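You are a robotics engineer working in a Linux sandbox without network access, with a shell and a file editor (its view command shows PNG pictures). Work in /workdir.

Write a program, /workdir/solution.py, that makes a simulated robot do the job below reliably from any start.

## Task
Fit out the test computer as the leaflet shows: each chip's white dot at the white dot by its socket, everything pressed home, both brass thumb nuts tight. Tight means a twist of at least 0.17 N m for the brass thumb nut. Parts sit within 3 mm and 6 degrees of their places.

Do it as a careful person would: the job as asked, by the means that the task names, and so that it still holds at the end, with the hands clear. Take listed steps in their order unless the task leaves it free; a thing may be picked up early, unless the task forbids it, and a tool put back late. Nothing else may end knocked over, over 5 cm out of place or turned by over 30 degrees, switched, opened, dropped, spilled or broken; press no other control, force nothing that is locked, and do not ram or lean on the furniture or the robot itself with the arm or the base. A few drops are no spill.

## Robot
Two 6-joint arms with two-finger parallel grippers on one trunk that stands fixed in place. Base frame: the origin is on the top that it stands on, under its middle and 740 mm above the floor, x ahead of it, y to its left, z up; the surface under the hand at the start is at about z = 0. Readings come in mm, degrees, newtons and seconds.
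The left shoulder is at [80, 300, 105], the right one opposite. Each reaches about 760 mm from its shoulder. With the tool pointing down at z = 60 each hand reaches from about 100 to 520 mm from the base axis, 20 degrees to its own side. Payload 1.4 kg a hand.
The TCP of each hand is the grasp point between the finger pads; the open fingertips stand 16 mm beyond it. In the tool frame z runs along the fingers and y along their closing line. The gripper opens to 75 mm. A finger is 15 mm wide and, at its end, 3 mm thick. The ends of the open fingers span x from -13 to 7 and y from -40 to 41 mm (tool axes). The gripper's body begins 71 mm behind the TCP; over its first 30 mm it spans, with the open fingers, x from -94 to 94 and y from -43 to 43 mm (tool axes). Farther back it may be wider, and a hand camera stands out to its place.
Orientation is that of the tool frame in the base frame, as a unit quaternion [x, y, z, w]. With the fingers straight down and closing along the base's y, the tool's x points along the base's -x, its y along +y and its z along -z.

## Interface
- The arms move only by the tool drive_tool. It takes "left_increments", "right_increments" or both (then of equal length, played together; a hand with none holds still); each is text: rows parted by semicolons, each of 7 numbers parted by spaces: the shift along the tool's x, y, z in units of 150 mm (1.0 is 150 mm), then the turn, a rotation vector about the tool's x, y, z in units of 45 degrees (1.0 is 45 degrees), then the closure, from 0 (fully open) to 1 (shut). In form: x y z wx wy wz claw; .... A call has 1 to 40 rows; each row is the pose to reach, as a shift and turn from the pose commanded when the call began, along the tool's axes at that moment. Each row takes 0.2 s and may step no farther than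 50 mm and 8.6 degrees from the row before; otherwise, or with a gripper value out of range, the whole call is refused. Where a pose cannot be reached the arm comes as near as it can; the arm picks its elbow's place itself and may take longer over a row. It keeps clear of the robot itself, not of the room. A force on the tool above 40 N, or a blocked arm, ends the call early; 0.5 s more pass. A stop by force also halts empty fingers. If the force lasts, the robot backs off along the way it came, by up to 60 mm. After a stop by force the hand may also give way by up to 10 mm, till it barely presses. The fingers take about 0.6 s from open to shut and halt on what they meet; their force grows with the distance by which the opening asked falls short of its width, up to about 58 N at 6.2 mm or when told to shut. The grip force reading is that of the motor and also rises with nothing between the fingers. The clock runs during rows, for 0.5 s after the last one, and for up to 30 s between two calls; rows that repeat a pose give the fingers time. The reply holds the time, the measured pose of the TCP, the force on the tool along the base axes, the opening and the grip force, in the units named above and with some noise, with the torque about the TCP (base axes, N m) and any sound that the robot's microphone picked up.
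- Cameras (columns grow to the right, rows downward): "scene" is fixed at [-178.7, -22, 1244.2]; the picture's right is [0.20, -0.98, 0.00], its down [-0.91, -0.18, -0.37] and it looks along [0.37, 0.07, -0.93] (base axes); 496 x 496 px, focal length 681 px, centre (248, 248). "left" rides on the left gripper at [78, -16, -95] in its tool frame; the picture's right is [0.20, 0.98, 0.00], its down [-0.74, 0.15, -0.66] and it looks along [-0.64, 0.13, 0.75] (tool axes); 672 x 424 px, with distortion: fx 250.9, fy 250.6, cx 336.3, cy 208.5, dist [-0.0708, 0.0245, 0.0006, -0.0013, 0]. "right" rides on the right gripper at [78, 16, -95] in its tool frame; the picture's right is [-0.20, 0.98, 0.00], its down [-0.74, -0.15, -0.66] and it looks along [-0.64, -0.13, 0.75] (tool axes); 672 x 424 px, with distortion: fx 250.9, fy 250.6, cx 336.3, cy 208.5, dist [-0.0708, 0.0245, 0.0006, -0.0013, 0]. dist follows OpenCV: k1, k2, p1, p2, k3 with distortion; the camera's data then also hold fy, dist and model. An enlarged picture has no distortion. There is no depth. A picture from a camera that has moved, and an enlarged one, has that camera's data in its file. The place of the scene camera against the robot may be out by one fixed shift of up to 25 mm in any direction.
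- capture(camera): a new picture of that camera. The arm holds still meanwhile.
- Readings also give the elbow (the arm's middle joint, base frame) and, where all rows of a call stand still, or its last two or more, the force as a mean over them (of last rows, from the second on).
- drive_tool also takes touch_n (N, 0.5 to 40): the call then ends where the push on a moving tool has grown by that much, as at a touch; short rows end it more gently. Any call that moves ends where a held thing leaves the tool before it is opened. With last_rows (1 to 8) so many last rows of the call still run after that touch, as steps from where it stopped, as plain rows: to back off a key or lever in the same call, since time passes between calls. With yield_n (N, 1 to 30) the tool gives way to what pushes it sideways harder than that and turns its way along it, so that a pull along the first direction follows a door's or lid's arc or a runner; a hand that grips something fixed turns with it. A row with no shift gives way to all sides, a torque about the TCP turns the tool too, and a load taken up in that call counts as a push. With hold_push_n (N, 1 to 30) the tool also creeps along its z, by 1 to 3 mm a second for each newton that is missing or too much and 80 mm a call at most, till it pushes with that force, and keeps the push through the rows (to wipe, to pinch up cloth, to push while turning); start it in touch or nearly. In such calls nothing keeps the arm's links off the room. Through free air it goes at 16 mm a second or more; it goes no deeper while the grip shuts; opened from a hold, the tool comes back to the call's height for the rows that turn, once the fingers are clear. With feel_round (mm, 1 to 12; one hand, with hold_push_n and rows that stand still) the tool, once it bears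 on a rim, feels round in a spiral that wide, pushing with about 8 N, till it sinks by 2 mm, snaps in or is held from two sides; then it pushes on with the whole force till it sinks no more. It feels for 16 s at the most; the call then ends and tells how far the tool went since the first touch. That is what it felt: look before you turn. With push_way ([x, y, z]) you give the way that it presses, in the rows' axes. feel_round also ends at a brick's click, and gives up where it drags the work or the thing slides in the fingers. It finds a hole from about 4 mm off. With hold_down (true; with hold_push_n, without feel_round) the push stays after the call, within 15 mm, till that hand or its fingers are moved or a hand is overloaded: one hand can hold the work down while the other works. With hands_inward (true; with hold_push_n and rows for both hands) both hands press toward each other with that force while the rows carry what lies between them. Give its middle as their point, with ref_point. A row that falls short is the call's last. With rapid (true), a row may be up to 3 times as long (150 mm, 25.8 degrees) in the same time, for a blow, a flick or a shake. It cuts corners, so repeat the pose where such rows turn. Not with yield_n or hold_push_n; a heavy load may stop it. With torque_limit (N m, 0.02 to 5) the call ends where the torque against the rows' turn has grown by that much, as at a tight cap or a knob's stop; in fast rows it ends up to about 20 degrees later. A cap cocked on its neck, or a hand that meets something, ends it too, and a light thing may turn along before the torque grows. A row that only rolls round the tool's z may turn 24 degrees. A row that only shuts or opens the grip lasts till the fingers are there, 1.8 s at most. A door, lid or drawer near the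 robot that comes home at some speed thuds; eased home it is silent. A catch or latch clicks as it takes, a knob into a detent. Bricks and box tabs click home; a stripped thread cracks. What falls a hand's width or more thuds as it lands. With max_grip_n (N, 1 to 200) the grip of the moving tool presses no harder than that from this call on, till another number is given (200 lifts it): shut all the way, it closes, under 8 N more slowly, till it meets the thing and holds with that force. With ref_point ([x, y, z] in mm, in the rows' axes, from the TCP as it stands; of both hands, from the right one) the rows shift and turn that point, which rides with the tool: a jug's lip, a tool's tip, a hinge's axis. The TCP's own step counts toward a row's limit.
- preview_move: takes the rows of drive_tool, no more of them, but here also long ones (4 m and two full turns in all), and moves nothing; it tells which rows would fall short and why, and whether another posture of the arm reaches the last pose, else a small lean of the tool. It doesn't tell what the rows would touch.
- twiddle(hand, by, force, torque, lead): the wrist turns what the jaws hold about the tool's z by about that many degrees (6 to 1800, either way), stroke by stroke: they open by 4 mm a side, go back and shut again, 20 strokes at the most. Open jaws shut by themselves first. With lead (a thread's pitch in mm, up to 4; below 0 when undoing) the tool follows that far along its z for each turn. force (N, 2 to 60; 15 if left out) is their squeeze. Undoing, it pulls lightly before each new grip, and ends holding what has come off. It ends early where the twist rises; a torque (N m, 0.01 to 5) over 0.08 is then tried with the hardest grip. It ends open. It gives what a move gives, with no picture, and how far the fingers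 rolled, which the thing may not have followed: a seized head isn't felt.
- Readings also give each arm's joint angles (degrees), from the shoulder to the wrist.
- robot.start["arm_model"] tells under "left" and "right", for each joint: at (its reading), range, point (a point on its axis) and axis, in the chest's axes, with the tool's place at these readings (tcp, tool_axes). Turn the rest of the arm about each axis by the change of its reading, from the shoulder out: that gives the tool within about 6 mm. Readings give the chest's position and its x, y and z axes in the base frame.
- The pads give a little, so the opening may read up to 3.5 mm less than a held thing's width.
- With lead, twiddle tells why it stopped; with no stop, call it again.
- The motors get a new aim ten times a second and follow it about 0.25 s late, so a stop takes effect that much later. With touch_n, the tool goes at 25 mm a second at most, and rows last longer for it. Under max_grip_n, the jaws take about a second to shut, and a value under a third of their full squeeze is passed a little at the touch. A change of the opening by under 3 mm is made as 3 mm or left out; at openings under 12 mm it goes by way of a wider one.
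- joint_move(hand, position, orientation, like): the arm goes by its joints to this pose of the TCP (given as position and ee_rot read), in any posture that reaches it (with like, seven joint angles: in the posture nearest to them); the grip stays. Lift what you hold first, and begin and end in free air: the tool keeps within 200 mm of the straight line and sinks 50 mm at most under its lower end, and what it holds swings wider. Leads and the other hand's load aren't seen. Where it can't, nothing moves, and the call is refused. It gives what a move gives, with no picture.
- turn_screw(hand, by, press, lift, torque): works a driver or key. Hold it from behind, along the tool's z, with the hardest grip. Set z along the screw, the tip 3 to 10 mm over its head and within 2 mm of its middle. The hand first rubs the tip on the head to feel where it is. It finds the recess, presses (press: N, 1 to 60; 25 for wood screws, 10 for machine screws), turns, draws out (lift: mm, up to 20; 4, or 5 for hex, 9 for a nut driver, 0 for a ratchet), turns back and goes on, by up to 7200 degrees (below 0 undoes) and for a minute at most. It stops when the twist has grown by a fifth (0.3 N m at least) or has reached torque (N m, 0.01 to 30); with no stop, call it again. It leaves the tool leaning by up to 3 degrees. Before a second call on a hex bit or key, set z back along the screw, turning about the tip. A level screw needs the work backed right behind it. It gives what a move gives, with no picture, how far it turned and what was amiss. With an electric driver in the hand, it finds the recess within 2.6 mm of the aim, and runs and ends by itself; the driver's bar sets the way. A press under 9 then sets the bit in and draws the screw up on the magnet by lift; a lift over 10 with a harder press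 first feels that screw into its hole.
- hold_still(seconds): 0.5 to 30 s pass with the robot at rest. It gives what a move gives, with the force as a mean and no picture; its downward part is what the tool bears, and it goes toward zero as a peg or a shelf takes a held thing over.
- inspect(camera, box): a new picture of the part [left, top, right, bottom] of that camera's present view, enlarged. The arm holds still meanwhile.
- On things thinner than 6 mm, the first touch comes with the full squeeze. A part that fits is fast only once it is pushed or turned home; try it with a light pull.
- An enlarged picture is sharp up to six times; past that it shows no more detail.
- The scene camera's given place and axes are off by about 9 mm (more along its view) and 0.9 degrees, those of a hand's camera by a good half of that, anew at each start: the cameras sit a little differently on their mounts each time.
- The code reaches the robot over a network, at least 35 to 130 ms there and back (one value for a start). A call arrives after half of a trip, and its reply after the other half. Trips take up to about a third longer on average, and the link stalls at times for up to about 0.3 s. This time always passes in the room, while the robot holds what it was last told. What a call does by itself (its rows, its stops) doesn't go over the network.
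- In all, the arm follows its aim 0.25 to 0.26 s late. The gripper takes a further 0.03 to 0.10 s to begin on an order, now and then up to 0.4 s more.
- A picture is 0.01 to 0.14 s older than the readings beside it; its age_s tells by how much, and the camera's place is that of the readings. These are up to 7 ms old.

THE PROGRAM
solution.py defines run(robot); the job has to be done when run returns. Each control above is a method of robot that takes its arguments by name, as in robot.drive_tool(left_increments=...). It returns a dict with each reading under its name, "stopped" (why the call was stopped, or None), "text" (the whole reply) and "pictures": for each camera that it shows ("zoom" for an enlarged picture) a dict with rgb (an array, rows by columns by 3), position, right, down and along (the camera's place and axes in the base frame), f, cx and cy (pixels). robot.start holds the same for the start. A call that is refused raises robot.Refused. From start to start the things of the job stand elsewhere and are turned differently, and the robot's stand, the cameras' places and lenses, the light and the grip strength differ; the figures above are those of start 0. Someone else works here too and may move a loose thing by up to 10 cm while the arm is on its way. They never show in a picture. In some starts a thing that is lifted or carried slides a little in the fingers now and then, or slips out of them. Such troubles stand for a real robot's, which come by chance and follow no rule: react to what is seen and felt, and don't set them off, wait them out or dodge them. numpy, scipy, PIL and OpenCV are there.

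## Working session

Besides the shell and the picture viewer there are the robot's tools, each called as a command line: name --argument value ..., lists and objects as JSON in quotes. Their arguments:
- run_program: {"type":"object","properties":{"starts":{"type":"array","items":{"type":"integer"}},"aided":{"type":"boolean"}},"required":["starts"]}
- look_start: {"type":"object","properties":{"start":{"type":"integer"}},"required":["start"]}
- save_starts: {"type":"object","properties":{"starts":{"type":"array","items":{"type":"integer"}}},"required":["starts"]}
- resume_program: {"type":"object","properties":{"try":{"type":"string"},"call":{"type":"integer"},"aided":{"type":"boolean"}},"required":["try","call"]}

Start 0 reads:
t: 0.0
left_position: [396.3, 296.7, 117.1]
left_ee_rot: [0.0, 1.0, -0.002, -0.008]
left_force: [-0.4, 0.4, 0.1]
left_wrist_torque: [0.02, -0.01, 0.02]
left_grip_width: 74.9
left_grasp_force: 0.1
left_joint angles: [0.4, 25.2, 0.0, 75.7, 80.1, 89.8, 0.4]
left_elbow: [192.1, 299.0, 344.1]
right_position: [396.5, -296.5, 121.9]
right_ee_rot: [0.0, 1.0, 0.003, -0.014]
right_force: [0.1, -0.4, 0.4]
right_wrist_torque: [0.04, -0.01, 0.03]
right_grip_width: 74.9
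right_grasp_force: 0.1
right_joint angles: [0.4, 25.9, 0.0, 73.7, 82.0, 89.7, 0.4]
right_elbow: [194.9, -299.0, 342.0]
chest position: [-0.0, 0.1, 105.0]
chest axes: [[1.0, 0.0, 0.0], [0.0, 1.0, 0.0], [0.0, 0.0, 1.0]]
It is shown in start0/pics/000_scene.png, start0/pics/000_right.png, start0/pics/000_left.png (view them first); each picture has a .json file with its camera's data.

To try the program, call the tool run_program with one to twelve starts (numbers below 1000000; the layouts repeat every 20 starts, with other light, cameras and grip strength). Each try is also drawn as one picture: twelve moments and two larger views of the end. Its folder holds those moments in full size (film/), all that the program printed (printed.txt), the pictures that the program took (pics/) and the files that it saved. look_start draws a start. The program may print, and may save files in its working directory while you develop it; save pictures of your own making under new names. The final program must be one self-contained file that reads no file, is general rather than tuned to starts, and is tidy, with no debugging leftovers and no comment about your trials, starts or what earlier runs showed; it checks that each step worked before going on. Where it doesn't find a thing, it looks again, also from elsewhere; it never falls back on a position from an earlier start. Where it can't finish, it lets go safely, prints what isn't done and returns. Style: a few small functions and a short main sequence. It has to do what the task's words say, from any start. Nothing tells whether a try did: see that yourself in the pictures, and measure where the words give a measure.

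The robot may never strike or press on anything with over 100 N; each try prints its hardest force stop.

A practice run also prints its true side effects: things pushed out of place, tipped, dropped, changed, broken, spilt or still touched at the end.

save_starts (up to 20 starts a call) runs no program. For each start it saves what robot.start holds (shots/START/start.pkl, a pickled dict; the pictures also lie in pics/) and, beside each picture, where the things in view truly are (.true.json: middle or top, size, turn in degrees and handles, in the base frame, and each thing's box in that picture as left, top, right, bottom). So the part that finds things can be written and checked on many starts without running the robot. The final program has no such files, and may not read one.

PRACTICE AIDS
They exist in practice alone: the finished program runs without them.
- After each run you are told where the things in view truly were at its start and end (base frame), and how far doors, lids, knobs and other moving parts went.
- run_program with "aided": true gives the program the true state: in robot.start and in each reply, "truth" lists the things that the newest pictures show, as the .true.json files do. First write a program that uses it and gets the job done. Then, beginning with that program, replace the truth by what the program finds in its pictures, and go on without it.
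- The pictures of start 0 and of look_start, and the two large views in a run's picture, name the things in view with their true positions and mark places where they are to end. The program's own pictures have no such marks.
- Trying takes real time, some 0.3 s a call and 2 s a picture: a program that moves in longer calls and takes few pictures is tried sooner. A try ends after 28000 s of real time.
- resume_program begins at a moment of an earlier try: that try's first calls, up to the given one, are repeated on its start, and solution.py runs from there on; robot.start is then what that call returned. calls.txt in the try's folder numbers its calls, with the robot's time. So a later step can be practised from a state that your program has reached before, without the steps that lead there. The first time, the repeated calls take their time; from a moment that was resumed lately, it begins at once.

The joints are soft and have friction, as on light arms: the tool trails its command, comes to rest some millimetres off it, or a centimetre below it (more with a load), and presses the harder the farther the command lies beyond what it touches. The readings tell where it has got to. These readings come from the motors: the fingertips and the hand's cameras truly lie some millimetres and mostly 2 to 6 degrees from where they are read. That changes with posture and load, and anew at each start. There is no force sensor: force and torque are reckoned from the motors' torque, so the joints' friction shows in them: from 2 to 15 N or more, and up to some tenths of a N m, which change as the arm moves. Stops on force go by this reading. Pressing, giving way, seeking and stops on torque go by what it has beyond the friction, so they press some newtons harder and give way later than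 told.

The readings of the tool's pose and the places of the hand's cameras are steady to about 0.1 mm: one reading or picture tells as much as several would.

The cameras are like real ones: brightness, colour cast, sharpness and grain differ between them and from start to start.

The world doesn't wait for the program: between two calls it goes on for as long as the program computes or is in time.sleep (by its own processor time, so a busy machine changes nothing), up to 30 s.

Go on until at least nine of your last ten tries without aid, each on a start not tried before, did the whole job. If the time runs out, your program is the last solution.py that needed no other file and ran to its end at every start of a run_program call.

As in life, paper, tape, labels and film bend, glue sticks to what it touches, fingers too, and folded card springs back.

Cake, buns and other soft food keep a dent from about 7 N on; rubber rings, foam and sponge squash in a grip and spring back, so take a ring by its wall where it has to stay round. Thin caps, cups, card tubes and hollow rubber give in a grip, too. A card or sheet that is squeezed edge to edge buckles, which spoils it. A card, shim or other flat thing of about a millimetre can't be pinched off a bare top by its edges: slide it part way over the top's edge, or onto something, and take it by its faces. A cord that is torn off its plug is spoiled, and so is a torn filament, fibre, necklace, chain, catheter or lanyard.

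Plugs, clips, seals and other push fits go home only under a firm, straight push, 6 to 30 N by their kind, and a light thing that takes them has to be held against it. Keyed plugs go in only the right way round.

```bash
cd /workdir; ls -laR . | head -50; cat start0/pics/*.json; nproc; free -g; python3 -V; pip list 2>/dev/null | head -50
```

```text
.:
total 16
drwxr-xr-x  4 agent agent 4096 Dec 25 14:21 .
drwxr-xr-x 22 root  root  4096 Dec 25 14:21 ..
drwxr-xr-x  2 agent agent 4096 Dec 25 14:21 pics
drwxr-xr-x  3 agent agent 4096 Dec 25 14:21 start0

./pics:
total 8
drwxr-xr-x 2 agent agent 4096 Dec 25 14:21 .
drwxr-xr-x 4 agent agent 4096 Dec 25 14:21 ..

./start0:
total 12
drwxr-xr-x 3 agent agent 4096 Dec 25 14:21 .
drwxr-xr-x 4 agent agent 4096 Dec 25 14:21 ..
drwxr-xr-x 2 agent agent 4096 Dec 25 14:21 pics

./start0/pics:
total 1148
drwxr-xr-x 2 agent agent   4096 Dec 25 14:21 .
drwxr-xr-x 3 agent agent   4096 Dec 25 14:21 ..
-rw-r--r-- 1 agent agent    274 Jan  1  1970 000_left.json
-rw-r--r-- 1 agent agent 383518 Jan  1  1970 000_left.png
-rw-r--r-- 1 agent agent    276 Jan  1  1970 000_right.json
-rw-r--r-- 1 agent agent 366937 Jan  1  1970 000_right.png
-rw-r--r-- 1 agent agent    196 Jan  1  1970 000_scene.json
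-rw-r--r-- 1 agent agent 399163 Jan  1  1970 000_scene.png
{"position": [319.9, 280.0, 212.8], "right": [-0.2037, 0.9791, 0.0003], "down": [0.7491, 0.1557, 0.6438], "along": [0.6303, 0.1314, -0.7652], "f": 250.9, "cx": 336.3, "cy": 208.5, "fy": 250.6, "dist": [-0.0708, 0.0245, 0.0006, -0.0013, 0], "model": "radial", "age_s": 0.094}{"position": [321.6, -280.6, 218.4], "right": [0.2023, 0.9793, -0.0007], "down": [0.7564, -0.1558, 0.6353], "along": [0.6221, -0.129, -0.7722], "f": 250.9, "cx": 336.3, "cy": 208.5, "fy": 250.6, "dist": [-0.0708, 0.0245, 0.0006, -0.0013, 0], "model": "radial", "age_s": 0.121}{"position": [-178.7, -22.0, 1244.2], "right": [0.1986, -0.9801, 0.0], "down": [-0.9092, -0.1843, -0.3734], "along": [0.366, 0.0742, -0.9277], "f": 681.4, "cx": 248.0, "cy": 248.0, "age_s": 0.114}2
               total        used        free      shared  buff/cache   available
Mem:               3           0           3           0           0           3
Swap:              0           0           0
Python 3.13.15
```

View /workdir/start0/pics/000_scene.png

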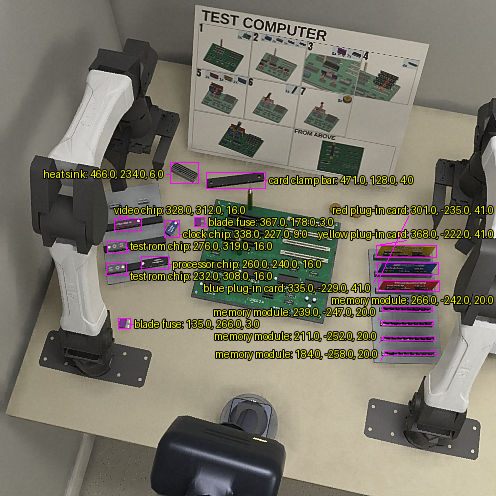

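View /workdir/start0/pics/000_right.png

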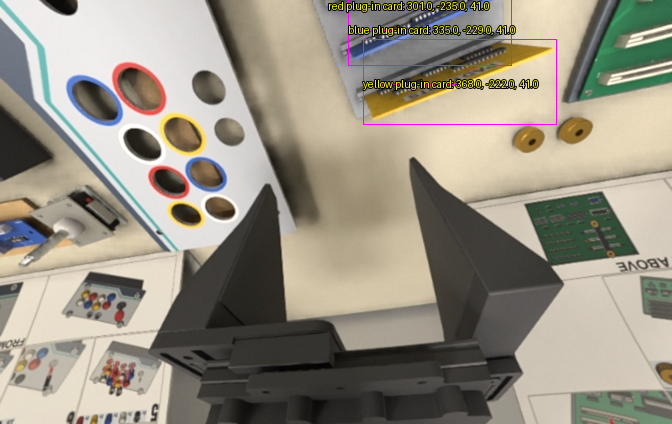

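View /workdir/start0/pics/000_left.png

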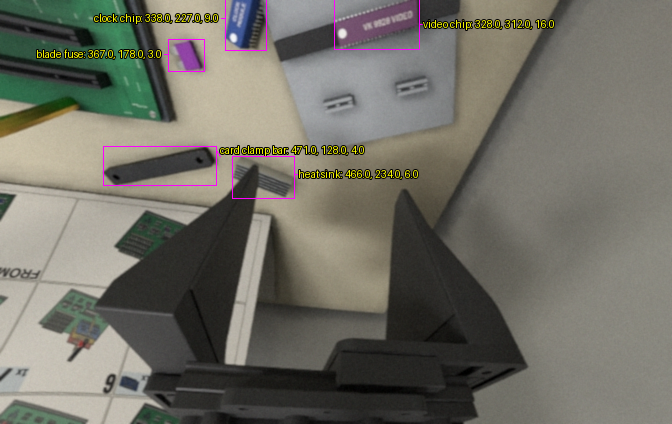

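save_starts --starts '[0,1,2,3,4,5,6,7,8,9,10,11,12,13,14,15,16,17,18,19]'

```text
shots/0: start.pkl, pics/000_scene.true.json, pics/000_right.true.json, pics/000_left.true.json
shots/1: start.pkl, pics/000_scene.true.json, pics/000_right.true.json, pics/000_left.true.json
shots/2: start.pkl, pics/000_scene.true.json, pics/000_right.true.json, pics/000_left.true.json
shots/3: start.pkl, pics/000_scene.true.json, pics/000_right.true.json, pics/000_left.true.json
shots/4: start.pkl, pics/000_scene.true.json, pics/000_right.true.json, pics/000_left.true.json
shots/5: start.pkl, pics/000_scene.true.json, pics/000_right.true.json, pics/000_left.true.json
shots/6: start.pkl, pics/000_scene.true.json, pics/000_right.true.json, pics/000_left.true.json
shots/7: start.pkl, pics/000_scene.true.json, pics/000_right.true.json, pics/000_left.true.json
shots/8: start.pkl, pics/000_scene.true.json, pics/000_right.true.json, pics/000_left.true.json
shots/9: start.pkl, pics/000_scene.true.json, pics/000_right.true.json, pics/000_left.true.json
shots/10: start.pkl, pics/000_scene.true.json, pics/000_right.true.json, pics/000_left.true.json
shots/11: start.pkl, pics/000_scene.true.json, pics/000_right.true.json, pics/000_left.true.json
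shots/12: start.pkl, pics/000_scene.true.json, pics/000_right.true.json, pics/000_left.true.json
shots/13: start.pkl, pics/000_scene.true.json, pics/000_right.true.json, pics/000_left.true.json
shots/14: start.pkl, pics/000_scene.true.json, pics/000_right.true.json, pics/000_left.true.json
shots/15: start.pkl, pics/000_scene.true.json, pics/000_right.true.json, pics/000_left.true.json
shots/16: start.pkl, pics/000_scene.true.json, pics/000_right.true.json, pics/000_left.true.json
shots/17: start.pkl, pics/000_scene.true.json, pics/000_right.true.json, pics/000_left.true.json
shots/18: start.pkl, pics/000_scene.true.json, pics/000_right.true.json, pics/000_left.true.json
shots/19: start.pkl, pics/000_scene.true.json, pics/000_right.true.json, pics/000_left.true.json
```

look_start --start 1

```text
t: 0.0
left_position: [396.9, 296.7, 117.0]
left_ee_rot: [0.0, 1.0, -0.002, -0.006]
left_force: [0.0, 0.3, -0.4]
left_wrist_torque: [-0.01, 0.01, -0.01]
left_grip_width: 74.9
left_grasp_force: 0.0
left_joint angles: [0.4, 25.1, 0.0, 75.8, 79.8, 89.8, 0.4]
left_elbow: [191.9, 299.0, 343.9]
right_position: [397.5, -296.8, 122.2]
right_ee_rot: [-0.001, 1.0, 0.003, -0.011]
right_force: [0.0, 0.4, 0.4]
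right_wrist_torque: [0.01, 0.0, 0.0]
right_grip_width: 74.9
right_grasp_force: 0.0
right_joint angles: [0.4, 25.9, 0.0, 73.6, 81.8, 89.7, 0.3]
right_elbow: [194.7, -299.1, 343.0]
chest position: [0.1, -0.1, 104.9]
chest axes: [[1.0, 0.0, 0.0], [0.0, 1.0, 0.0], [0.0, 0.0, 1.0]]
pictures: runs/002_start1/pics/000_scene.png, runs/002_start1/pics/000_right.png, runs/002_start1/pics/000_left.png
```

```bash
cd /workdir; cat shots/0/pics/000_scene.true.json; echo; cat shots/0/pics/000_right.true.json; echo; python3 -c "
import pickle
s=pickle.load(open('shots/0/start.pkl','rb'))
for k,v in s.items():
    if k!='pictures': print(k,':',v)
for k,v in s['pictures'].items():
    print(k,{a:(b if a!='rgb' else b.shape) for a,b in v.items()})
"; python3 -c "
import numpy,scipy,cv2,PIL;print(numpy.__version__,scipy.__version__,cv2.__version__,PIL.__version__)"; python3 -c "import matplotlib"; python3 -c "import torch"; python3 -c "import sklearn"; which gcc g++ cc
```

```text
{"time_s": 0.0, "things": [{"name": "card clamp bar", "centre": [471.0, 128.0, 4.0], "size": [18.0, 118.0, 8.0], "yaw": -160.0, "tilt": 0, "foot_top_z": [0.0, 8.0], "box": [206, 172, 265, 188]}, {"name": "processor chip", "centre": [260.0, 240.0, 16.0], "size": [51.0, 16.0, 8.0], "yaw": -68.0, "tilt": 0, "foot_top_z": [12.0, 20.0], "box": [141, 256, 168, 269]}, {"name": "video chip", "centre": [328.0, 312.0, 16.0], "size": [51.0, 16.0, 8.0], "yaw": 112.0, "tilt": 0, "foot_top_z": [12.0, 20.0], "box": [114, 218, 141, 230]}, {"name": "test rom chip", "centre": [232.0, 308.0, 16.0], "size": [36.0, 16.0, 8.0], "yaw": 112.0, "tilt": 0, "foot_top_z": [12.0, 20.0], "box": [106, 263, 126, 275]}, {"name": "test rom chip", "centre": [276.0, 319.0, 16.0], "size": [36.0, 16.0, 8.0], "yaw": -68.0, "tilt": 0, "foot_top_z": [12.0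, 20.0], "box": [107, 241, 126, 252]}, {"name": "clock chip", "centre": [338.0, 227.0, 9.0], "size": [30.0, 16.0, 13.0], "yaw": 161.0, "tilt": 23, "foot_top_z": [0.0, 18.0], "box": [164, 220, 179, 237]}, {"name": "heat sink", "centre": [466.0, 234.0, 6.0], "size": [54.0, 19.0, 13.0], "yaw": -108.0, "tilt": 0, "foot_top_z": [0.0, 13.0], "box": [170, 162, 198, 183]}, {"name": "blade fuse", "centre": [135.0, 266.0, 3.0], "size": [19.0, 5.0, 19.0], "yaw": -176.0, "tilt": 90, "foot_top_z": [0.0, 5.0], "box": [118, 318, 130, 328]}, {"name": "blade fuse", "centre": [367.0, 178.0, 3.0], "size": [19.0, 5.0, 19.0], "yaw": -164.0, "tilt": 90, "foot_top_z": [0.0, 5.0], "box": [194, 217, 204, 226]}, {"name": "memory module", "centre": [184.0, -258.0, 20.0], "size": [89.0, 4.0, 24.0], "yaw": -79.0, "tilt": 2, "foot_top_z": [7.0, 32.0], "box": [384, 351, 436, 355]}, {"name": "memory module", "centre": [211.0, -252.0, 20.0], "size": [89.0, 4.0, 24.0], "yaw": -79.0, "tilt": 2, "foot_top_z": [7.0, 32.0], "box": [383, 336, 434, 340]}, {"name": "memory module", "centre": [239.0, -247.0, 20.0], "size": [89.0, 4.0, 24.0], "yaw": -79.0, "tilt": 2, "foot_top_z": [7.0, 32.0], "box": [382, 321, 433, 325]}, {"name": "memory module", "centre": [266.0, -242.0, 20.0], "size": [89.0, 4.0, 24.0], "yaw": -79.0, "tilt": 2, "foot_top_z": [7.0, 32.0], "box": [382, 306, 432, 311]}, {"name": "blue plug-in card", "centre": [335.0, -229.0, 41.0], "size": [100.0, 4.0, 68.0], "yaw": -79.0, "tilt": 1, "foot_top_z": [7.0, 75.0], "box": [377, 262, 438, 274]}, {"name": "yellow plug-in card", "centre": [368.0, -222.0, 41.0], "size": [100.0, 4.0, 68.0], "yaw": -79.0, "tilt": 1, "foot_top_z": [7.0, 75.0], "box": [376, 245, 436, 257]}, {"name": "red plug-in card", "centre": [301.0, -235.0, 41.0], "size": [100.0, 4.0, 68.0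], "yaw": -79.0, "tilt": 1, "foot_top_z": [7.0, 75.0], "box": [378, 280, 439, 291]}]}
{"time_s": 0.0, "things": [{"name": "card clamp bar", "centre": [471.0, 128.0, 4.0], "size": [18.0, 118.0, 8.0], "yaw": -160.0, "tilt": 0, "foot_top_z": [0.0, 8.0]}, {"name": "processor chip", "centre": [260.0, 240.0, 16.0], "size": [51.0, 16.0, 8.0], "yaw": -68.0, "tilt": 0, "foot_top_z": [12.0, 20.0]}, {"name": "video chip", "centre": [328.0, 312.0, 16.0], "size": [51.0, 16.0, 8.0], "yaw": 112.0, "tilt": 0, "foot_top_z": [12.0, 20.0]}, {"name": "test rom chip", "centre": [232.0, 308.0, 16.0], "size": [36.0, 16.0, 8.0], "yaw": 112.0, "tilt": 0, "foot_top_z": [12.0, 20.0]}, {"name": "test rom chip", "centre": [276.0, 319.0, 16.0], "size": [36.0, 16.0, 8.0], "yaw": -68.0, "tilt": 0, "foot_top_z": [12.0, 20.0]}, {"name": "clock chip", "centre": [338.0, 227.0, 9.0], "size": [30.0, 16.0, 13.0], "yaw": 161.0, "tilt": 23, "foot_top_z": [0.0, 18.0]}, {"name": "heat sink", "centre": [466.0, 234.0, 6.0], "size": [54.0, 19.0, 13.0], "yaw": -108.0, "tilt": 0, "foot_top_z": [0.0, 13.0]}, {"name": "blade fuse", "centre": [135.0, 266.0, 3.0], "size": [19.0, 5.0, 19.0], "yaw": -176.0, "tilt": 90, "foot_top_z": [0.0, 5.0]}, {"name": "blade fuse", "centre": [367.0, 178.0, 3.0], "size": [19.0, 5.0, 19.0], "yaw": -164.0, "tilt": 90, "foot_top_z": [0.0, 5.0]}, {"name": "memory module", "centre": [184.0, -258.0, 20.0], "size": [89.0, 4.0, 24.0], "yaw": -79.0, "tilt": 2, "foot_top_z": [7.0, 32.0]}, {"name": "memory module", "centre": [211.0, -252.0, 20.0], "size": [89.0, 4.0, 24.0], "yaw": -79.0, "tilt": 2, "foot_top_z": [7.0, 32.0]}, {"name": "memory module", "centre": [239.0, -247.0, 20.0], "size": [89.0, 4.0, 24.0], "yaw": -79.0, "tilt": 2, "foot_top_z": [7.0, 32.0]}, {"name": "memory module", "centre": [266.0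, -242.0, 20.0], "size": [89.0, 4.0, 24.0], "yaw": -79.0, "tilt": 2, "foot_top_z": [7.0, 32.0]}, {"name": "blue plug-in card", "centre": [335.0, -229.0, 41.0], "size": [100.0, 4.0, 68.0], "yaw": -79.0, "tilt": 1, "foot_top_z": [7.0, 75.0], "box": [348, -10, 511, 65]}, {"name": "yellow plug-in card", "centre": [368.0, -222.0, 41.0], "size": [100.0, 4.0, 68.0], "yaw": -79.0, "tilt": 1, "foot_top_z": [7.0, 75.0], "box": [363, 39, 556, 124]}, {"name": "red plug-in card", "centre": [301.0, -235.0, 41.0], "size": [100.0, 4.0, 68.0], "yaw": -79.0, "tilt": 1, "foot_top_z": [7.0, 75.0], "box": [328, -10, 342, -4]}]}
stopped : None
text : t: 0.0
left_position: [396.3, 296.7, 117.1]
left_ee_rot: [0.0, 1.0, -0.002, -0.008]
left_force: [-0.4, 0.4, 0.1]
left_wrist_torque: [0.02, -0.01, 0.02]
left_grip_width: 74.9
left_grasp_force: 0.1
left_joint angles: [0.4, 25.2, 0.0, 75.7, 80.1, 89.8, 0.4]
left_elbow: [192.1, 299.0, 344.1]
right_position: [396.5, -296.5, 121.9]
right_ee_rot: [0.0, 1.0, 0.003, -0.014]
right_force: [0.1, -0.4, 0.4]
right_wrist_torque: [0.04, -0.01, 0.03]
right_grip_width: 74.9
right_grasp_force: 0.1
right_joint angles: [0.4, 25.9, 0.0, 73.7, 82.0, 89.7, 0.4]
right_elbow: [194.9, -299.0, 342.0]
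chest position: [-0.0, 0.1, 105.0]
chest axes: [[1.0, 0.0, 0.0], [0.0, 1.0, 0.0], [0.0, 0.0, 1.0]]
t : 0.0
left_position : [396.3, 296.7, 117.1]
left_ee_rot : [0.0, 1.0, -0.002, -0.008]
left_force : [-0.4, 0.4, 0.1]
left_wrist_torque : [0.02, -0.01, 0.02]
left_grip_width : 74.9
left_grasp_force : 0.1
left_joint angles : [0.4, 25.2, 0.0, 75.7, 80.1, 89.8, 0.4]
left_elbow : [192.1, 299.0, 344.1]
right_position : [396.5, -296.5, 121.9]
right_ee_rot : [0.0, 1.0, 0.003, -0.014]
right_force : [0.1, -0.4, 0.4]
right_wrist_torque : [0.04, -0.01, 0.03]
right_grip_width : 74.9
right_grasp_force : 0.1
right_joint angles : [0.4, 25.9, 0.0, 73.7, 82.0, 89.7, 0.4]
right_elbow : [194.9, -299.0, 342.0]
chest position : [-0.0, 0.1, 105.0]
chest axes : [[1.0, 0.0, 0.0], [0.0, 1.0, 0.0], [0.0, 0.0, 1.0]]
arm_model : {'left': {'at': [0.4, 25.2, 0.0, 75.66, 80.08, 89.76, 0.4], 'range': [[-148.0, 173.0], [-88.0, 118.0], [0.0, 0.0], [2.0, 175.0], [-88.0, 88.0], [2.0, 178.0], [-118.0, 118.0]], 'point': [[60.0, 300.0, -40.9], [80.0, 299.8, 0.0], [80.0, 299.8, 0.0], [192.4, 299.1, 238.9], [444.3, 297.3, 251.7], [482.6, 297.1, 177.1], [442.5, 297.2, 142.4]], 'axis': [[0.0, 0.0, -1.0], [0.0069, 1.0, 0.0], [0.0, 0.0, 0.0], [0.0069, 1.0, 0.0], [0.0069, 1.0, 0.0], [0.9998, -0.0069, -0.0163], [0.0164, 0.004, 0.9999]], 'slides': [False, False, False, False, False, False, False], 'tcp': [396.4, 296.7, 12.1], 'tool_axes': [[-0.9999, -0.0002, 0.0164], [-0.0002, 1.0, -0.004], [-0.0164, -0.004, -0.9999]]}, 'right': {'at': [0.42, 25.92, 0.0, 73.66, 81.97, 89.73, 0.41], 'range': [[-148.0, 173.0], [-88.0, 118.0], [0.0, 0.0], [2.0, 175.0], [-88.0, 88.0], [2.0, 178.0], [-118.0, 118.0]], 'point': [[60.0, -300.0, -40.9], [80.0, -299.8, 0.0], [80.0, -299.8, 0.0], [195.4, -299.0, 237.5], [447.0, -297.1, 255.9], [484.4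, -296.9, 180.8], [444.0, -297.0, 146.6]], 'axis': [[0.0, 0.0, 1.0], [-0.0074, 1.0, 0.0], [0.0, 0.0, 0.0], [-0.0074, 1.0, 0.0], [-0.0074, 1.0, 0.0], [-0.9996, -0.0074, 0.0271], [-0.0272, 0.0045, -0.9996]], 'slides': [False, False, False, False, False, False, False], 'tcp': [396.4, -296.4, 16.8], 'tool_axes': [[-0.9996, -0.0003, 0.0272], [-0.0001, 1.0, 0.0045], [-0.0272, 0.0045, -0.9996]]}}
scene {'position': array([-178.7,  -22. , 1244.2]), 'right': array([ 0.1986, -0.9801,  0.    ]), 'down': array([-0.9092, -0.1843, -0.3734]), 'along': array([ 0.366 ,  0.0742, -0.9277]), 'f': 681.4, 'cx': 248.0, 'cy': 248.0, 'age_s': 0.114, 'rgb': (496, 496, 3)}
right {'position': array([ 321.6, -280.6,  218.4]), 'right': array([ 2.023e-01,  9.793e-01, -7.000e-04]), 'down': array([ 0.7564, -0.1558,  0.6353]), 'along': array([ 0.6221, -0.129 , -0.7722]), 'f': 250.9, 'cx': 336.3, 'cy': 208.5, 'fy': 250.6, 'dist': array([-0.0708,  0.0245,  0.0006, -0.0013,  0.    ]), 'model': 'radial', 'age_s': 0.121, 'rgb': (424, 672, 3)}
left {'position': array([319.9, 280. , 212.8]), 'right': array([-2.037e-01,  9.791e-01,  3.000e-04]), 'down': array([0.7491, 0.1557, 0.6438]), 'along': array([ 0.6303,  0.1314, -0.7652]), 'f': 250.9, 'cx': 336.3, 'cy': 208.5, 'fy': 250.6, 'dist': array([-0.0708,  0.0245,  0.0006, -0.0013,  0.    ]), 'model': 'radial', 'age_s': 0.094, 'rgb': (424, 672, 3)}
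2.3.5 1.16.1 4.12.0 12.3.0Traceback (most recent call last):
  File "<string>", line 1, in <module>
    import matplotlib
ModuleNotFoundError: No module named 'matplotlib'
Traceback (most recent call last):
  File "<string>", line 1, in <module>
    import torch
ModuleNotFoundError: No module named 'torch'
Traceback (most recent call last):
  File "<string>", line 1, in <module>
    import sklearn
ModuleNotFoundError: No module named 'sklearn'
which: no gcc in (/usr/local/sbin:/usr/local/bin:/usr/sbin:/usr/bin:/sbin:/bin)
which: no g++ in (/usr/local/sbin:/usr/local/bin:/usr/sbin:/usr/bin:/sbin:/bin)
which: no cc in (/usr/local/sbin:/usr/local/bin:/usr/sbin:/usr/bin:/sbin:/bin)
```

View /workdir/runs/002_start1/pics/000_scene.png

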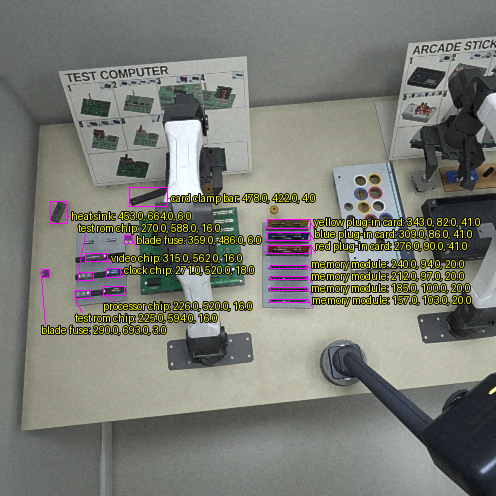

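```bash
cd /workdir; mkdir -p v; cat > montage.py <<'E'
import pickle, numpy as np, cv2, json
for g in range(0,20,6):
    ims=[]
    for i in range(g,g+6):
        if i<20:
            s=pickle.load(open(f'shots/{i}/start.pkl','rb'))
            im=s['pictures']['scene']['rgb'][...,::-1].copy()
            cv2.putText(im,str(i),(5,25),0,1,(0,0,255),2)
        else: im=np.zeros((496,496,3),np.uint8)
        ims.append(im)
    cv2.imwrite(f'v/m{g}.png',np.vstack([np.hstack(ims[:3]),np.hstack(ims[3:])]))
for i in range(20):
    s=pickle.load(open(f'shots/{i}/start.pkl','rb'))
    p=s['pictures']['scene']
    print(i,p['position'],p['along'],p['f'],s['left_position'],s['right_position'],s['chest position'])
E
python3 montage.py
```

```text
0 [-178.7  -22.  1244.2] [ 0.366   0.0742 -0.9277] 681.4 [396.3, 296.7, 117.1] [396.5, -296.5, 121.9] [-0.0, 0.1, 105.0]
1 [ -69.   241.9 1072.7] [ 0.3249 -0.0341 -0.9451] 451.3 [396.9, 296.7, 117.0] [397.5, -296.8, 122.2] [0.1, -0.1, 104.9]
2 [  75.8 -188.2  989.5] [ 0.1746  0.357  -0.9176] 575.6 [396.1, 296.7, 118.0] [393.5, -296.8, 123.6] [0.1, -0.2, 105.0]
3 [-236.3  200.4 1347.8] [ 3.974e-01 -5.000e-04 -9.177e-01] 565.2 [397.1, 296.9, 116.3] [396.1, -296.8, 121.7] [0.0, 0.1, 105.1]
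4 [ -41.9  -83.6 1012.2] [ 0.255   0.171  -0.9517] 521.4 [396.8, 296.4, 117.1] [396.6, -297.0, 121.9] [-0.1, 0.1, 105.1]
5 [-64.8  22.7 998.4] [ 0.3832  0.0512 -0.9222] 527.1 [393.4, 296.6, 119.7] [397.4, -296.8, 122.1] [0.0, 0.2, 105.1]
6 [  94.8   18.8 1022.3] [ 0.1203  0.0067 -0.9927] 558.8 [396.5, 296.7, 117.6] [397.5, -297.1, 122.3] [-0.1, -0.2, 104.8]
7 [ -92.1 -123.1  954.2] [ 0.3387  0.2253 -0.9135] 535.0 [395.9, 297.1, 117.6] [396.7, -296.4, 122.3] [-0.1, -0.0, 105.1]
8 [  82.1  -73.1 1038.9] [ 0.1965  0.2862 -0.9378] 460.0 [160.6, 541.3, 118.8] [397.0, -297.0, 123.0] [0.2, 0.3, 104.8]
9 [ -698.3 -1111.4   544.6] [ 0.6263  0.7381 -0.2511] 681.4 [393.8, 296.7, 111.7] [397.9, -296.8, 124.6] [-0.0, -0.1, 104.8]
10 [-143.6  455.1 1406.2] [ 0.2511 -0.1323 -0.9589] 677.4 [396.2, 296.7, 117.2] [396.8, -296.7, 122.2] [-0.1, -0.1, 105.0]
11 [-91.5 320.2 985.8] [ 0.2839 -0.1743 -0.9429] 536.0 [399.1, 296.9, 116.1] [394.6, -296.5, 123.0] [-0.1, 0.0, 105.1]
12 [130.2 -27.  980.1] [ 0.0923  0.0899 -0.9917] 464.7 [395.3, 296.8, 117.2] [396.6, -296.9, 121.9] [0.2, 0.0, 105.0]
13 [ 39.9 -59.8 967.7] [ 0.2192  0.1038 -0.9701] 492.1 [396.6, 296.6, 117.1] [398.5, -297.2, 121.8] [0.0, 0.0, 104.9]
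14 [-120.5  413.7 1358.2] [ 0.2547 -0.1324 -0.9579] 681.4 [396.9, 296.7, 116.9] [396.8, -296.5, 121.8] [-0.0, 0.1, 105.1]
15 [  21.3  274.1 1099.6] [ 0.1574  0.0119 -0.9875] 351.1 [396.9, 296.6, 117.0] [395.9, -296.5, 122.6] [-0.1, -0.1, 105.0]
16 [-44.3 -54.7 922.1] [ 0.3308  0.1052 -0.9378] 495.6 [394.5, 297.2, 117.5] [396.7, -296.4, 122.1] [0.1, -0.1, 105.1]
17 [  66.   304.2 1017.6] [ 0.1796 -0.1376 -0.9741] 476.1 [397.0, 296.7, 117.1] [396.4, -296.7, 121.9] [0.0, -0.1, 105.0]
18 [  42.7  216.7 1108.2] [ 0.2376  0.0274 -0.971 ] 383.9 [397.8, 296.6, 109.7] [397.3, -296.7, 121.9] [0.1, -0.1, 105.1]
19 [-263.5  284.7 1414.9] [ 0.2999 -0.0404 -0.9531] 605.3 [396.4, 296.8, 120.7] [393.2, -296.5, 125.9] [0.1, -0.2, 104.8]
```

View /workdir/v/m0.png

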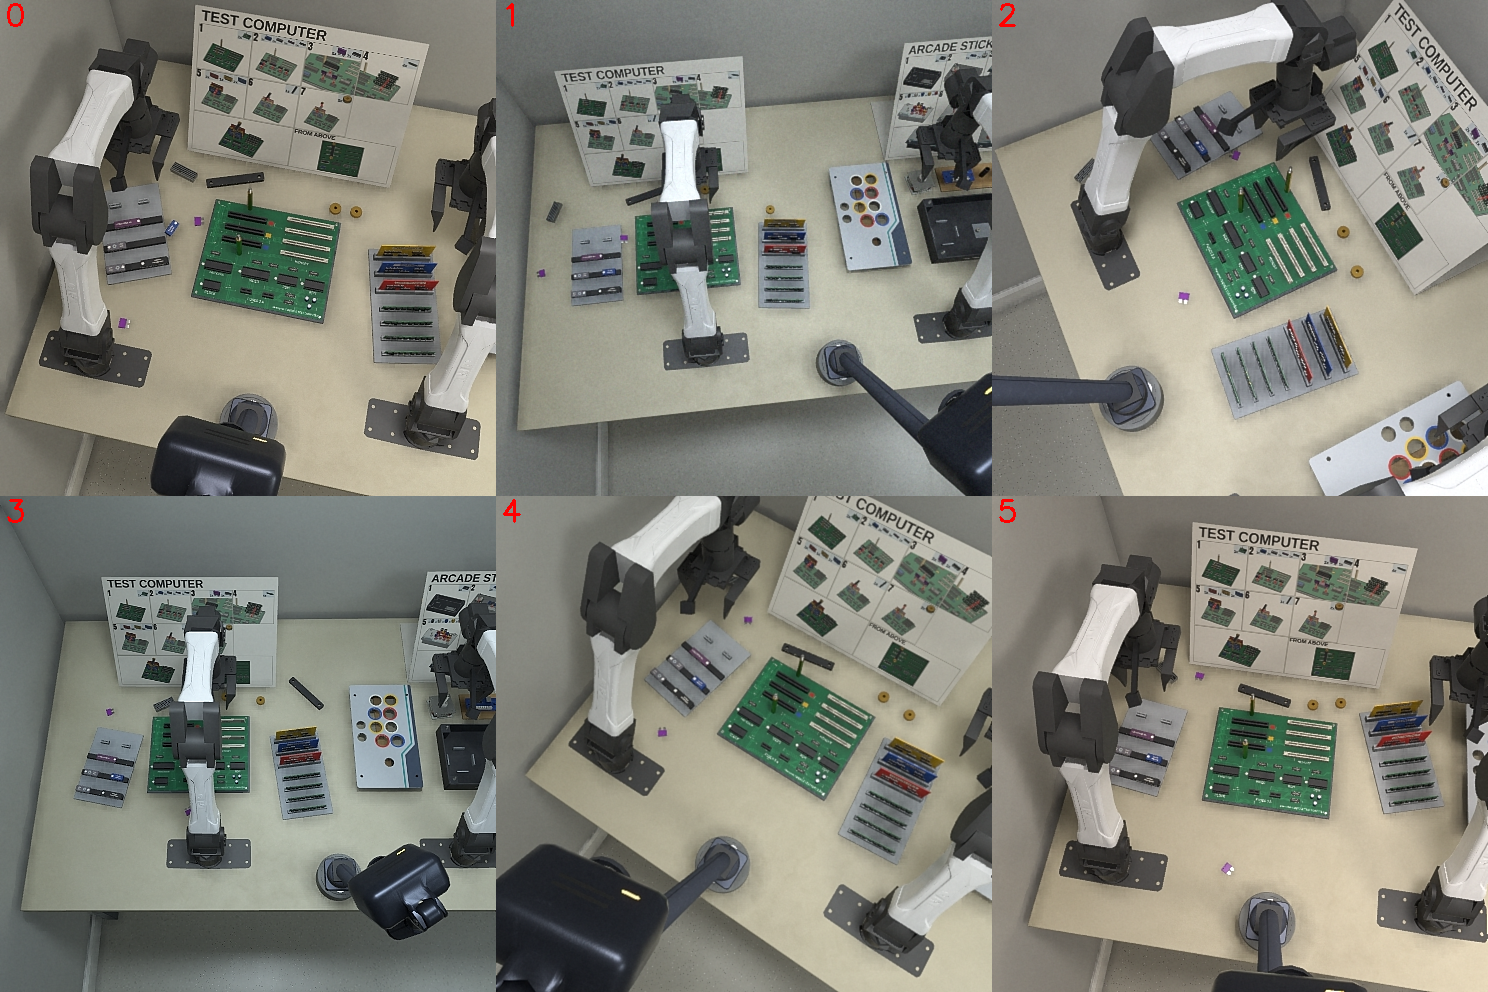

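View /workdir/v/m6.png

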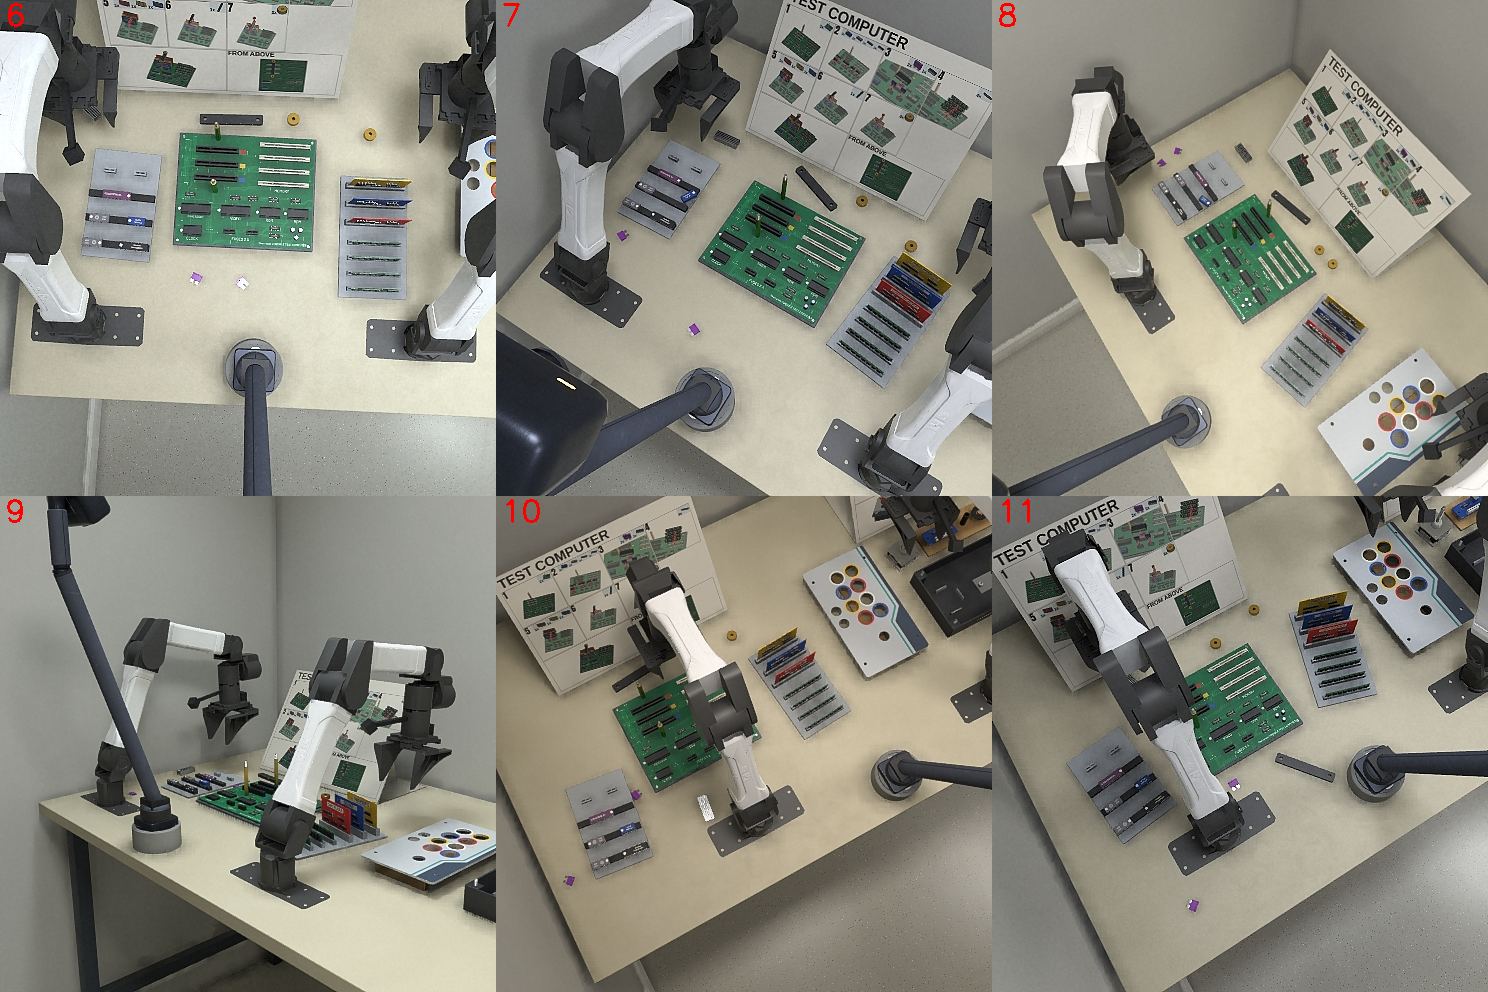

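View /workdir/v/m12.png

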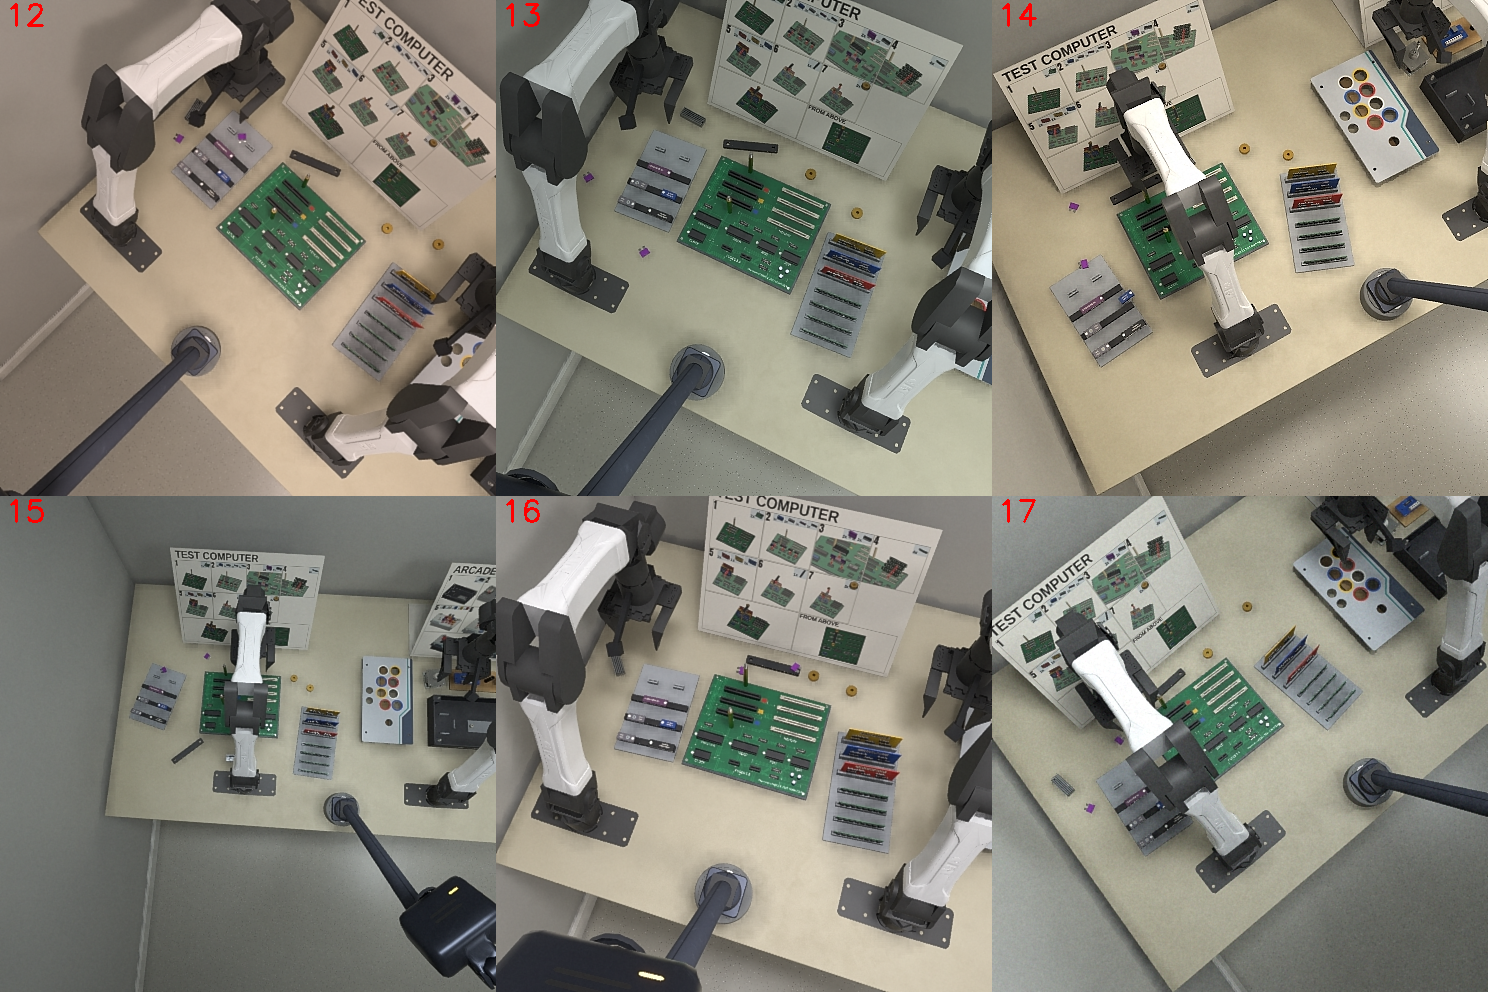

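```bash
cd /workdir; cat > truths.py <<'E'
import json
allt={}
for i in range(20):
    seen={}
    for c in ['scene','left','right']:
        for t in json.load(open(f'shots/{i}/pics/000_{c}.true.json'))['things']:
            seen[(t['name'],tuple(t['centre']))]=t
    allt[i]=list(seen.values())
names=sorted({t['name'] for v in allt.values() for t in v})
print(names)
for n in names:
    if 'memory' in n or 'blue' in n or 'yellow' in n: continue
    print(n, [t['size'] for v in allt.values() for t in v if t['name']==n][0])
    for i in range(20):
        print('  ',i,' | '.join(f"{[int(x) for x in t['centre']]} y{t['yaw']:.0f} t{t['tilt']}" for t in allt[i] if t['name']==n))
E
python3 truths.py
cat > solution.py <<'E'
def run(robot):
    robot.inspect(camera="scene", box=[190, 0, 430, 200])
    for box in ([195,15,305,85],[295,25,425,105],[190,65,300,125],[280,75,370,135],[200,110,290,170],[290,120,390,185],[185,185,345,330],[100,180,185,290],[365,235,450,370]):
        robot.inspect(camera="scene", box=box)
    print([m for m in dir(robot) if not m.startswith('_')])
E
```

```text
['blade fuse', 'blue plug-in card', 'brass thumb nut', 'card clamp bar', 'clock chip', 'heat sink', 'memory module', 'processor chip', 'red plug-in card', 'test rom chip', 'video chip', 'yellow plug-in card']
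blade fuse [19.0, 5.0, 19.0]
   0 [135, 266, 3] y-176 t90 | [367, 178, 3] y-164 t90
   1 [290, 693, 3] y10 t90 | [359, 486, 6] y92 t89
   2 [146, 128, 3] y146 t90 | [358, 357, 3] y45 t90
   3 [165, 352, 3] y-64 t90 | [437, 571, 3] y-161 t90
   4 [467, 247, 3] y121 t90 | [155, 254, 3] y-51 t90
   5 [489, 213, 3] y84 t90 | [86, 84, 3] y151 t90
   6 [147, 27, 3] y143 t90 | [151, 112, 3] y65 t90
   7 [180, 313, 3] y-113 t90 | [92, 89, 3] y68 t90
   8 [328, 574, 3] y-137 t90 | [273, 568, 3] y95 t90
   9 [363, 181, 3] y-69 t90
   10 [134, 691, 3] y-45 t90 | [227, 492, 4] y-166 t68
   11 [-23, 412, 3] y-52 t90 | [126, 233, 3] y89 t90
   12 [395, 259, 9] y137 t90 | [296, 362, 3] y15 t90
   13 [256, 391, 3] y-31 t90 | [164, 208, 3] y-29 t90
   14 [479, 481, 3] y45 t90 | [352, 514, 9] y-11 t90
   15 [474, 453, 3] y146 t90 | [415, 595, 9] y28 t90
   16 [482, -5, 11] y159 t90 | [447, 106, 3] y5 t90
   17 [418, 357, 3] y-165 t90 | [337, 498, 3] y-59 t90
   18 [461, 554, 3] y-167 t90 | [382, 699, 3] y-23 t90
   19 [372, 481, 3] y-97 t90 | [110, 624, 3] y-1 t90
brass thumb nut [22.0, 22.0, 13.0]
   0 
   1 
   2 
   3 
   4 
   5 
   6 
   7 
   8 
   9 [456, -41, 7] y53 t0 | [453, -93, 7] y-10 t0
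   10 
   11 
   12 
   13 
   14 
   15 
   16 
   17 
   18 
   19 
card clamp bar [18.0, 118.0, 8.0]
   0 [471, 128, 4] y-160 t0
   1 [478, 422, 4] y16 t0
   2 [479, 227, 4] y-16 t0
   3 [488, 53, 4] y132 t0
   4 [463, 92, 4] y8 t0
   5 [464, 65, 4] y-12 t0
   6 [451, 63, 4] y2 t0
   7 [471, 41, 4] y-23 t0
   8 [472, 277, 4] y11 t0
   9 [466, 159, 4] y174 t0
   10 [467, 375, 4] y6 t0
   11 [83, 100, 4] y127 t0
   12 [469, 103, 4] y22 t0
   13 [467, 111, 4] y20 t0
   14 [453, 345, 4] y1 t0
   15 [151, 489, 4] y-139 t0
   16 [477, 44, 4] y1 t0
   17 [451, 208, 4] y5 t0
   18 [469, 451, 4] y-16 t0
   19 [427, 225, 4] y-14 t0
clock chip [30.0, 16.0, 13.0]
   0 [338, 227, 9] y161 t23
   1 [271, 520, 18] y-89 t0
   2 [300, 390, 18] y-83 t0
   3 [246, 531, 18] y-102 t0
   4 [279, 247, 18] y-101 t0
   5 [278, 266, 18] y-97 t0
   6 [248, 222, 18] y-93 t0
   7 [312, 244, 19] y154 t0
   8 [305, 407, 12] y106 t0
   9 [285, 221, 18] y-90 t0
   10 [168, 539, 18] y-96 t0
   11 [217, 380, 18] y-83 t0
   12 [302, 223, 18] y-89 t0
   13 [289, 212, 18] y-86 t0
   14 [246, 465, 12] y102 t0
   15 [288, 580, 18] y-106 t0
   16 [278, 206, 18] y-86 t0
   17 [242, 365, 18] y-93 t0
   18 [285, 521, 18] y-90 t0
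   19 [118, 457, 18] y-88 t0
heat sink [54.0, 19.0, 13.0]
   0 [466, 234, 6] y-108 t0
   1 [453, 664, 6] y-21 t0
   2 [81, 447, 6] y29 t0
   3 [456, 429, 6] y-64 t0
   4 [532, 330, 6] y-73 t0
   5 [487, 285, 6] y-128 t0
   6 [459, 330, 6] y49 t0
   7 [475, 259, 6] y94 t0
   8 [463, 471, 6] y-91 t0
   9 [340, 380, 6] y10 t0
   10 [132, 379, 6] y172 t0
   11 [413, 299, 6] y-165 t0
   12 [365, 380, 6] y-166 t0
   13 [474, 253, 6] y-95 t0
   14 [471, 219, 6] y-169 t0
   15 [137, 336, 6] y92 t0
   16 [384, 363, 6] y-144 t0
   17 [413, 514, 6] y10 t0
   18 [153, 441, 6] y42 t0
   19 [304, 540, 6] y-97 t0
processor chip [51.0, 16.0, 8.0]
   0 [260, 240, 16] y-68 t0
   1 [226, 520, 16] y-89 t0
   2 [255, 386, 16] y-83 t0
   3 [203, 541, 16] y-102 t0
   4 [235, 256, 16] y-101 t0
   5 [233, 273, 16] y-97 t0
   6 [203, 226, 16] y-93 t0
   7 [243, 260, 16] y-87 t0
   8 [240, 422, 16] y-90 t0
   9 [240, 222, 16] y-90 t0
   10 [123, 545, 16] y-96 t0
   11 [172, 376, 16] y-83 t0
   12 [257, 223, 16] y-89 t0
   13 [244, 211, 16] y-86 t0
   14 [180, 481, 16] y-83 t0
   15 [245, 593, 16] y-106 t0
   16 [233, 204, 16] y-86 t0
   17 [197, 369, 16] y-93 t0
   18 [240, 522, 16] y-90 t0
   19 [73, 457, 16] y-88 t0
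red plug-in card [100.0, 4.0, 68.0]
   0 [301, -235, 41] y-79 t1
   1 [276, 90, 41] y-97 t1
   2 [277, -54, 41] y-96 t1
   3 [282, 79, 41] y-83 t1
   4 [308, -201, 41] y-85 t1
   5 [384, -225, 41] y-74 t1
   6 [266, -207, 41] y-89 t1
   7 [321, -208, 41] y-98 t1
   8 [334, -25, 41] y-76 t1
   9 [297, -219, 41] y-102 t1
   10 [301, 73, 41] y-86 t1
   11 [281, -91, 41] y-108 t1
   12 [347, -240, 41] y-83 t1
   13 [278, -181, 41] y-86 t1
   14 [232, 30, 41] y-111 t1
   15 [227, 77, 41] y-95 t1
   16 [285, -194, 41] y-85 t1
   17 [284, -56, 41] y-82 t1
   18 [317, 77, 41] y-87 t1
   19 [242, 41, 41] y-100 t1
test rom chip [36.0, 16.0, 8.0]
   0 [232, 308, 16] y112 t0 | [276, 319, 16] y-68 t0
   1 [225, 594, 16] y91 t0 | [270, 588, 16] y-89 t0
   2 [246, 459, 16] y97 t0 | [292, 458, 16] y-83 t0
   3 [217, 614, 16] y78 t0 | [260, 598, 16] y-102 t0
   4 [249, 329, 16] y79 t0 | [292, 314, 16] y-101 t0
   5 [243, 346, 16] y83 t0 | [287, 334, 16] y-97 t0
   6 [207, 300, 16] y87 t0 | [251, 290, 16] y-93 t0
   7 [240, 334, 16] y93 t0 | [285, 329, 16] y-87 t0
   8 [240, 496, 16] y90 t0 | [285, 489, 16] y-90 t0
   9 [240, 296, 16] y90 t0 | [285, 289, 16] y-90 t0
   10 [131, 618, 16] y84 t0 | [175, 606, 16] y-96 t0
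   11 [164, 449, 16] y97 t0 | [209, 448, 16] y-83 t0
   12 [255, 297, 16] y91 t0 | [300, 291, 16] y-89 t0
   13 [239, 284, 16] y94 t0 | [285, 280, 16] y-86 t0
   14 [171, 554, 16] y97 t0 | [217, 553, 16] y-83 t0
   15 [265, 664, 16] y74 t0 | [307, 645, 16] y-106 t0
   16 [228, 278, 16] y94 t0 | [273, 274, 16] y-86 t0
   17 [201, 442, 16] y87 t0 | [246, 433, 16] y-93 t0
   18 [240, 596, 16] y90 t0 | [285, 589, 16] y-90 t0
   19 [71, 531, 16] y92 t0 | [116, 525, 16] y-88 t0
video chip [51.0, 16.0, 8.0]
   0 [328, 312, 16] y112 t0
   1 [315, 562, 16] y91 t0
   2 [340, 438, 16] y97 t0
   3 [299, 563, 16] y78 t0
   4 [331, 280, 16] y79 t0
   5 [328, 302, 16] y83 t0
   6 [295, 262, 16] y87 t0
   7 [331, 305, 16] y93 t0
   8 [330, 463, 16] y90 t0
   9 [330, 263, 16] y90 t0
   10 [217, 575, 16] y84 t0
   11 [257, 427, 16] y97 t0
   12 [346, 266, 16] y91 t0
   13 [331, 257, 16] y94 t0
   14 [264, 532, 16] y97 t0
   15 [343, 607, 16] y74 t0
   16 [320, 251, 16] y94 t0
   17 [289, 404, 16] y87 t0
   18 [330, 563, 16] y90 t0
   19 [162, 500, 16] y92 t0
```

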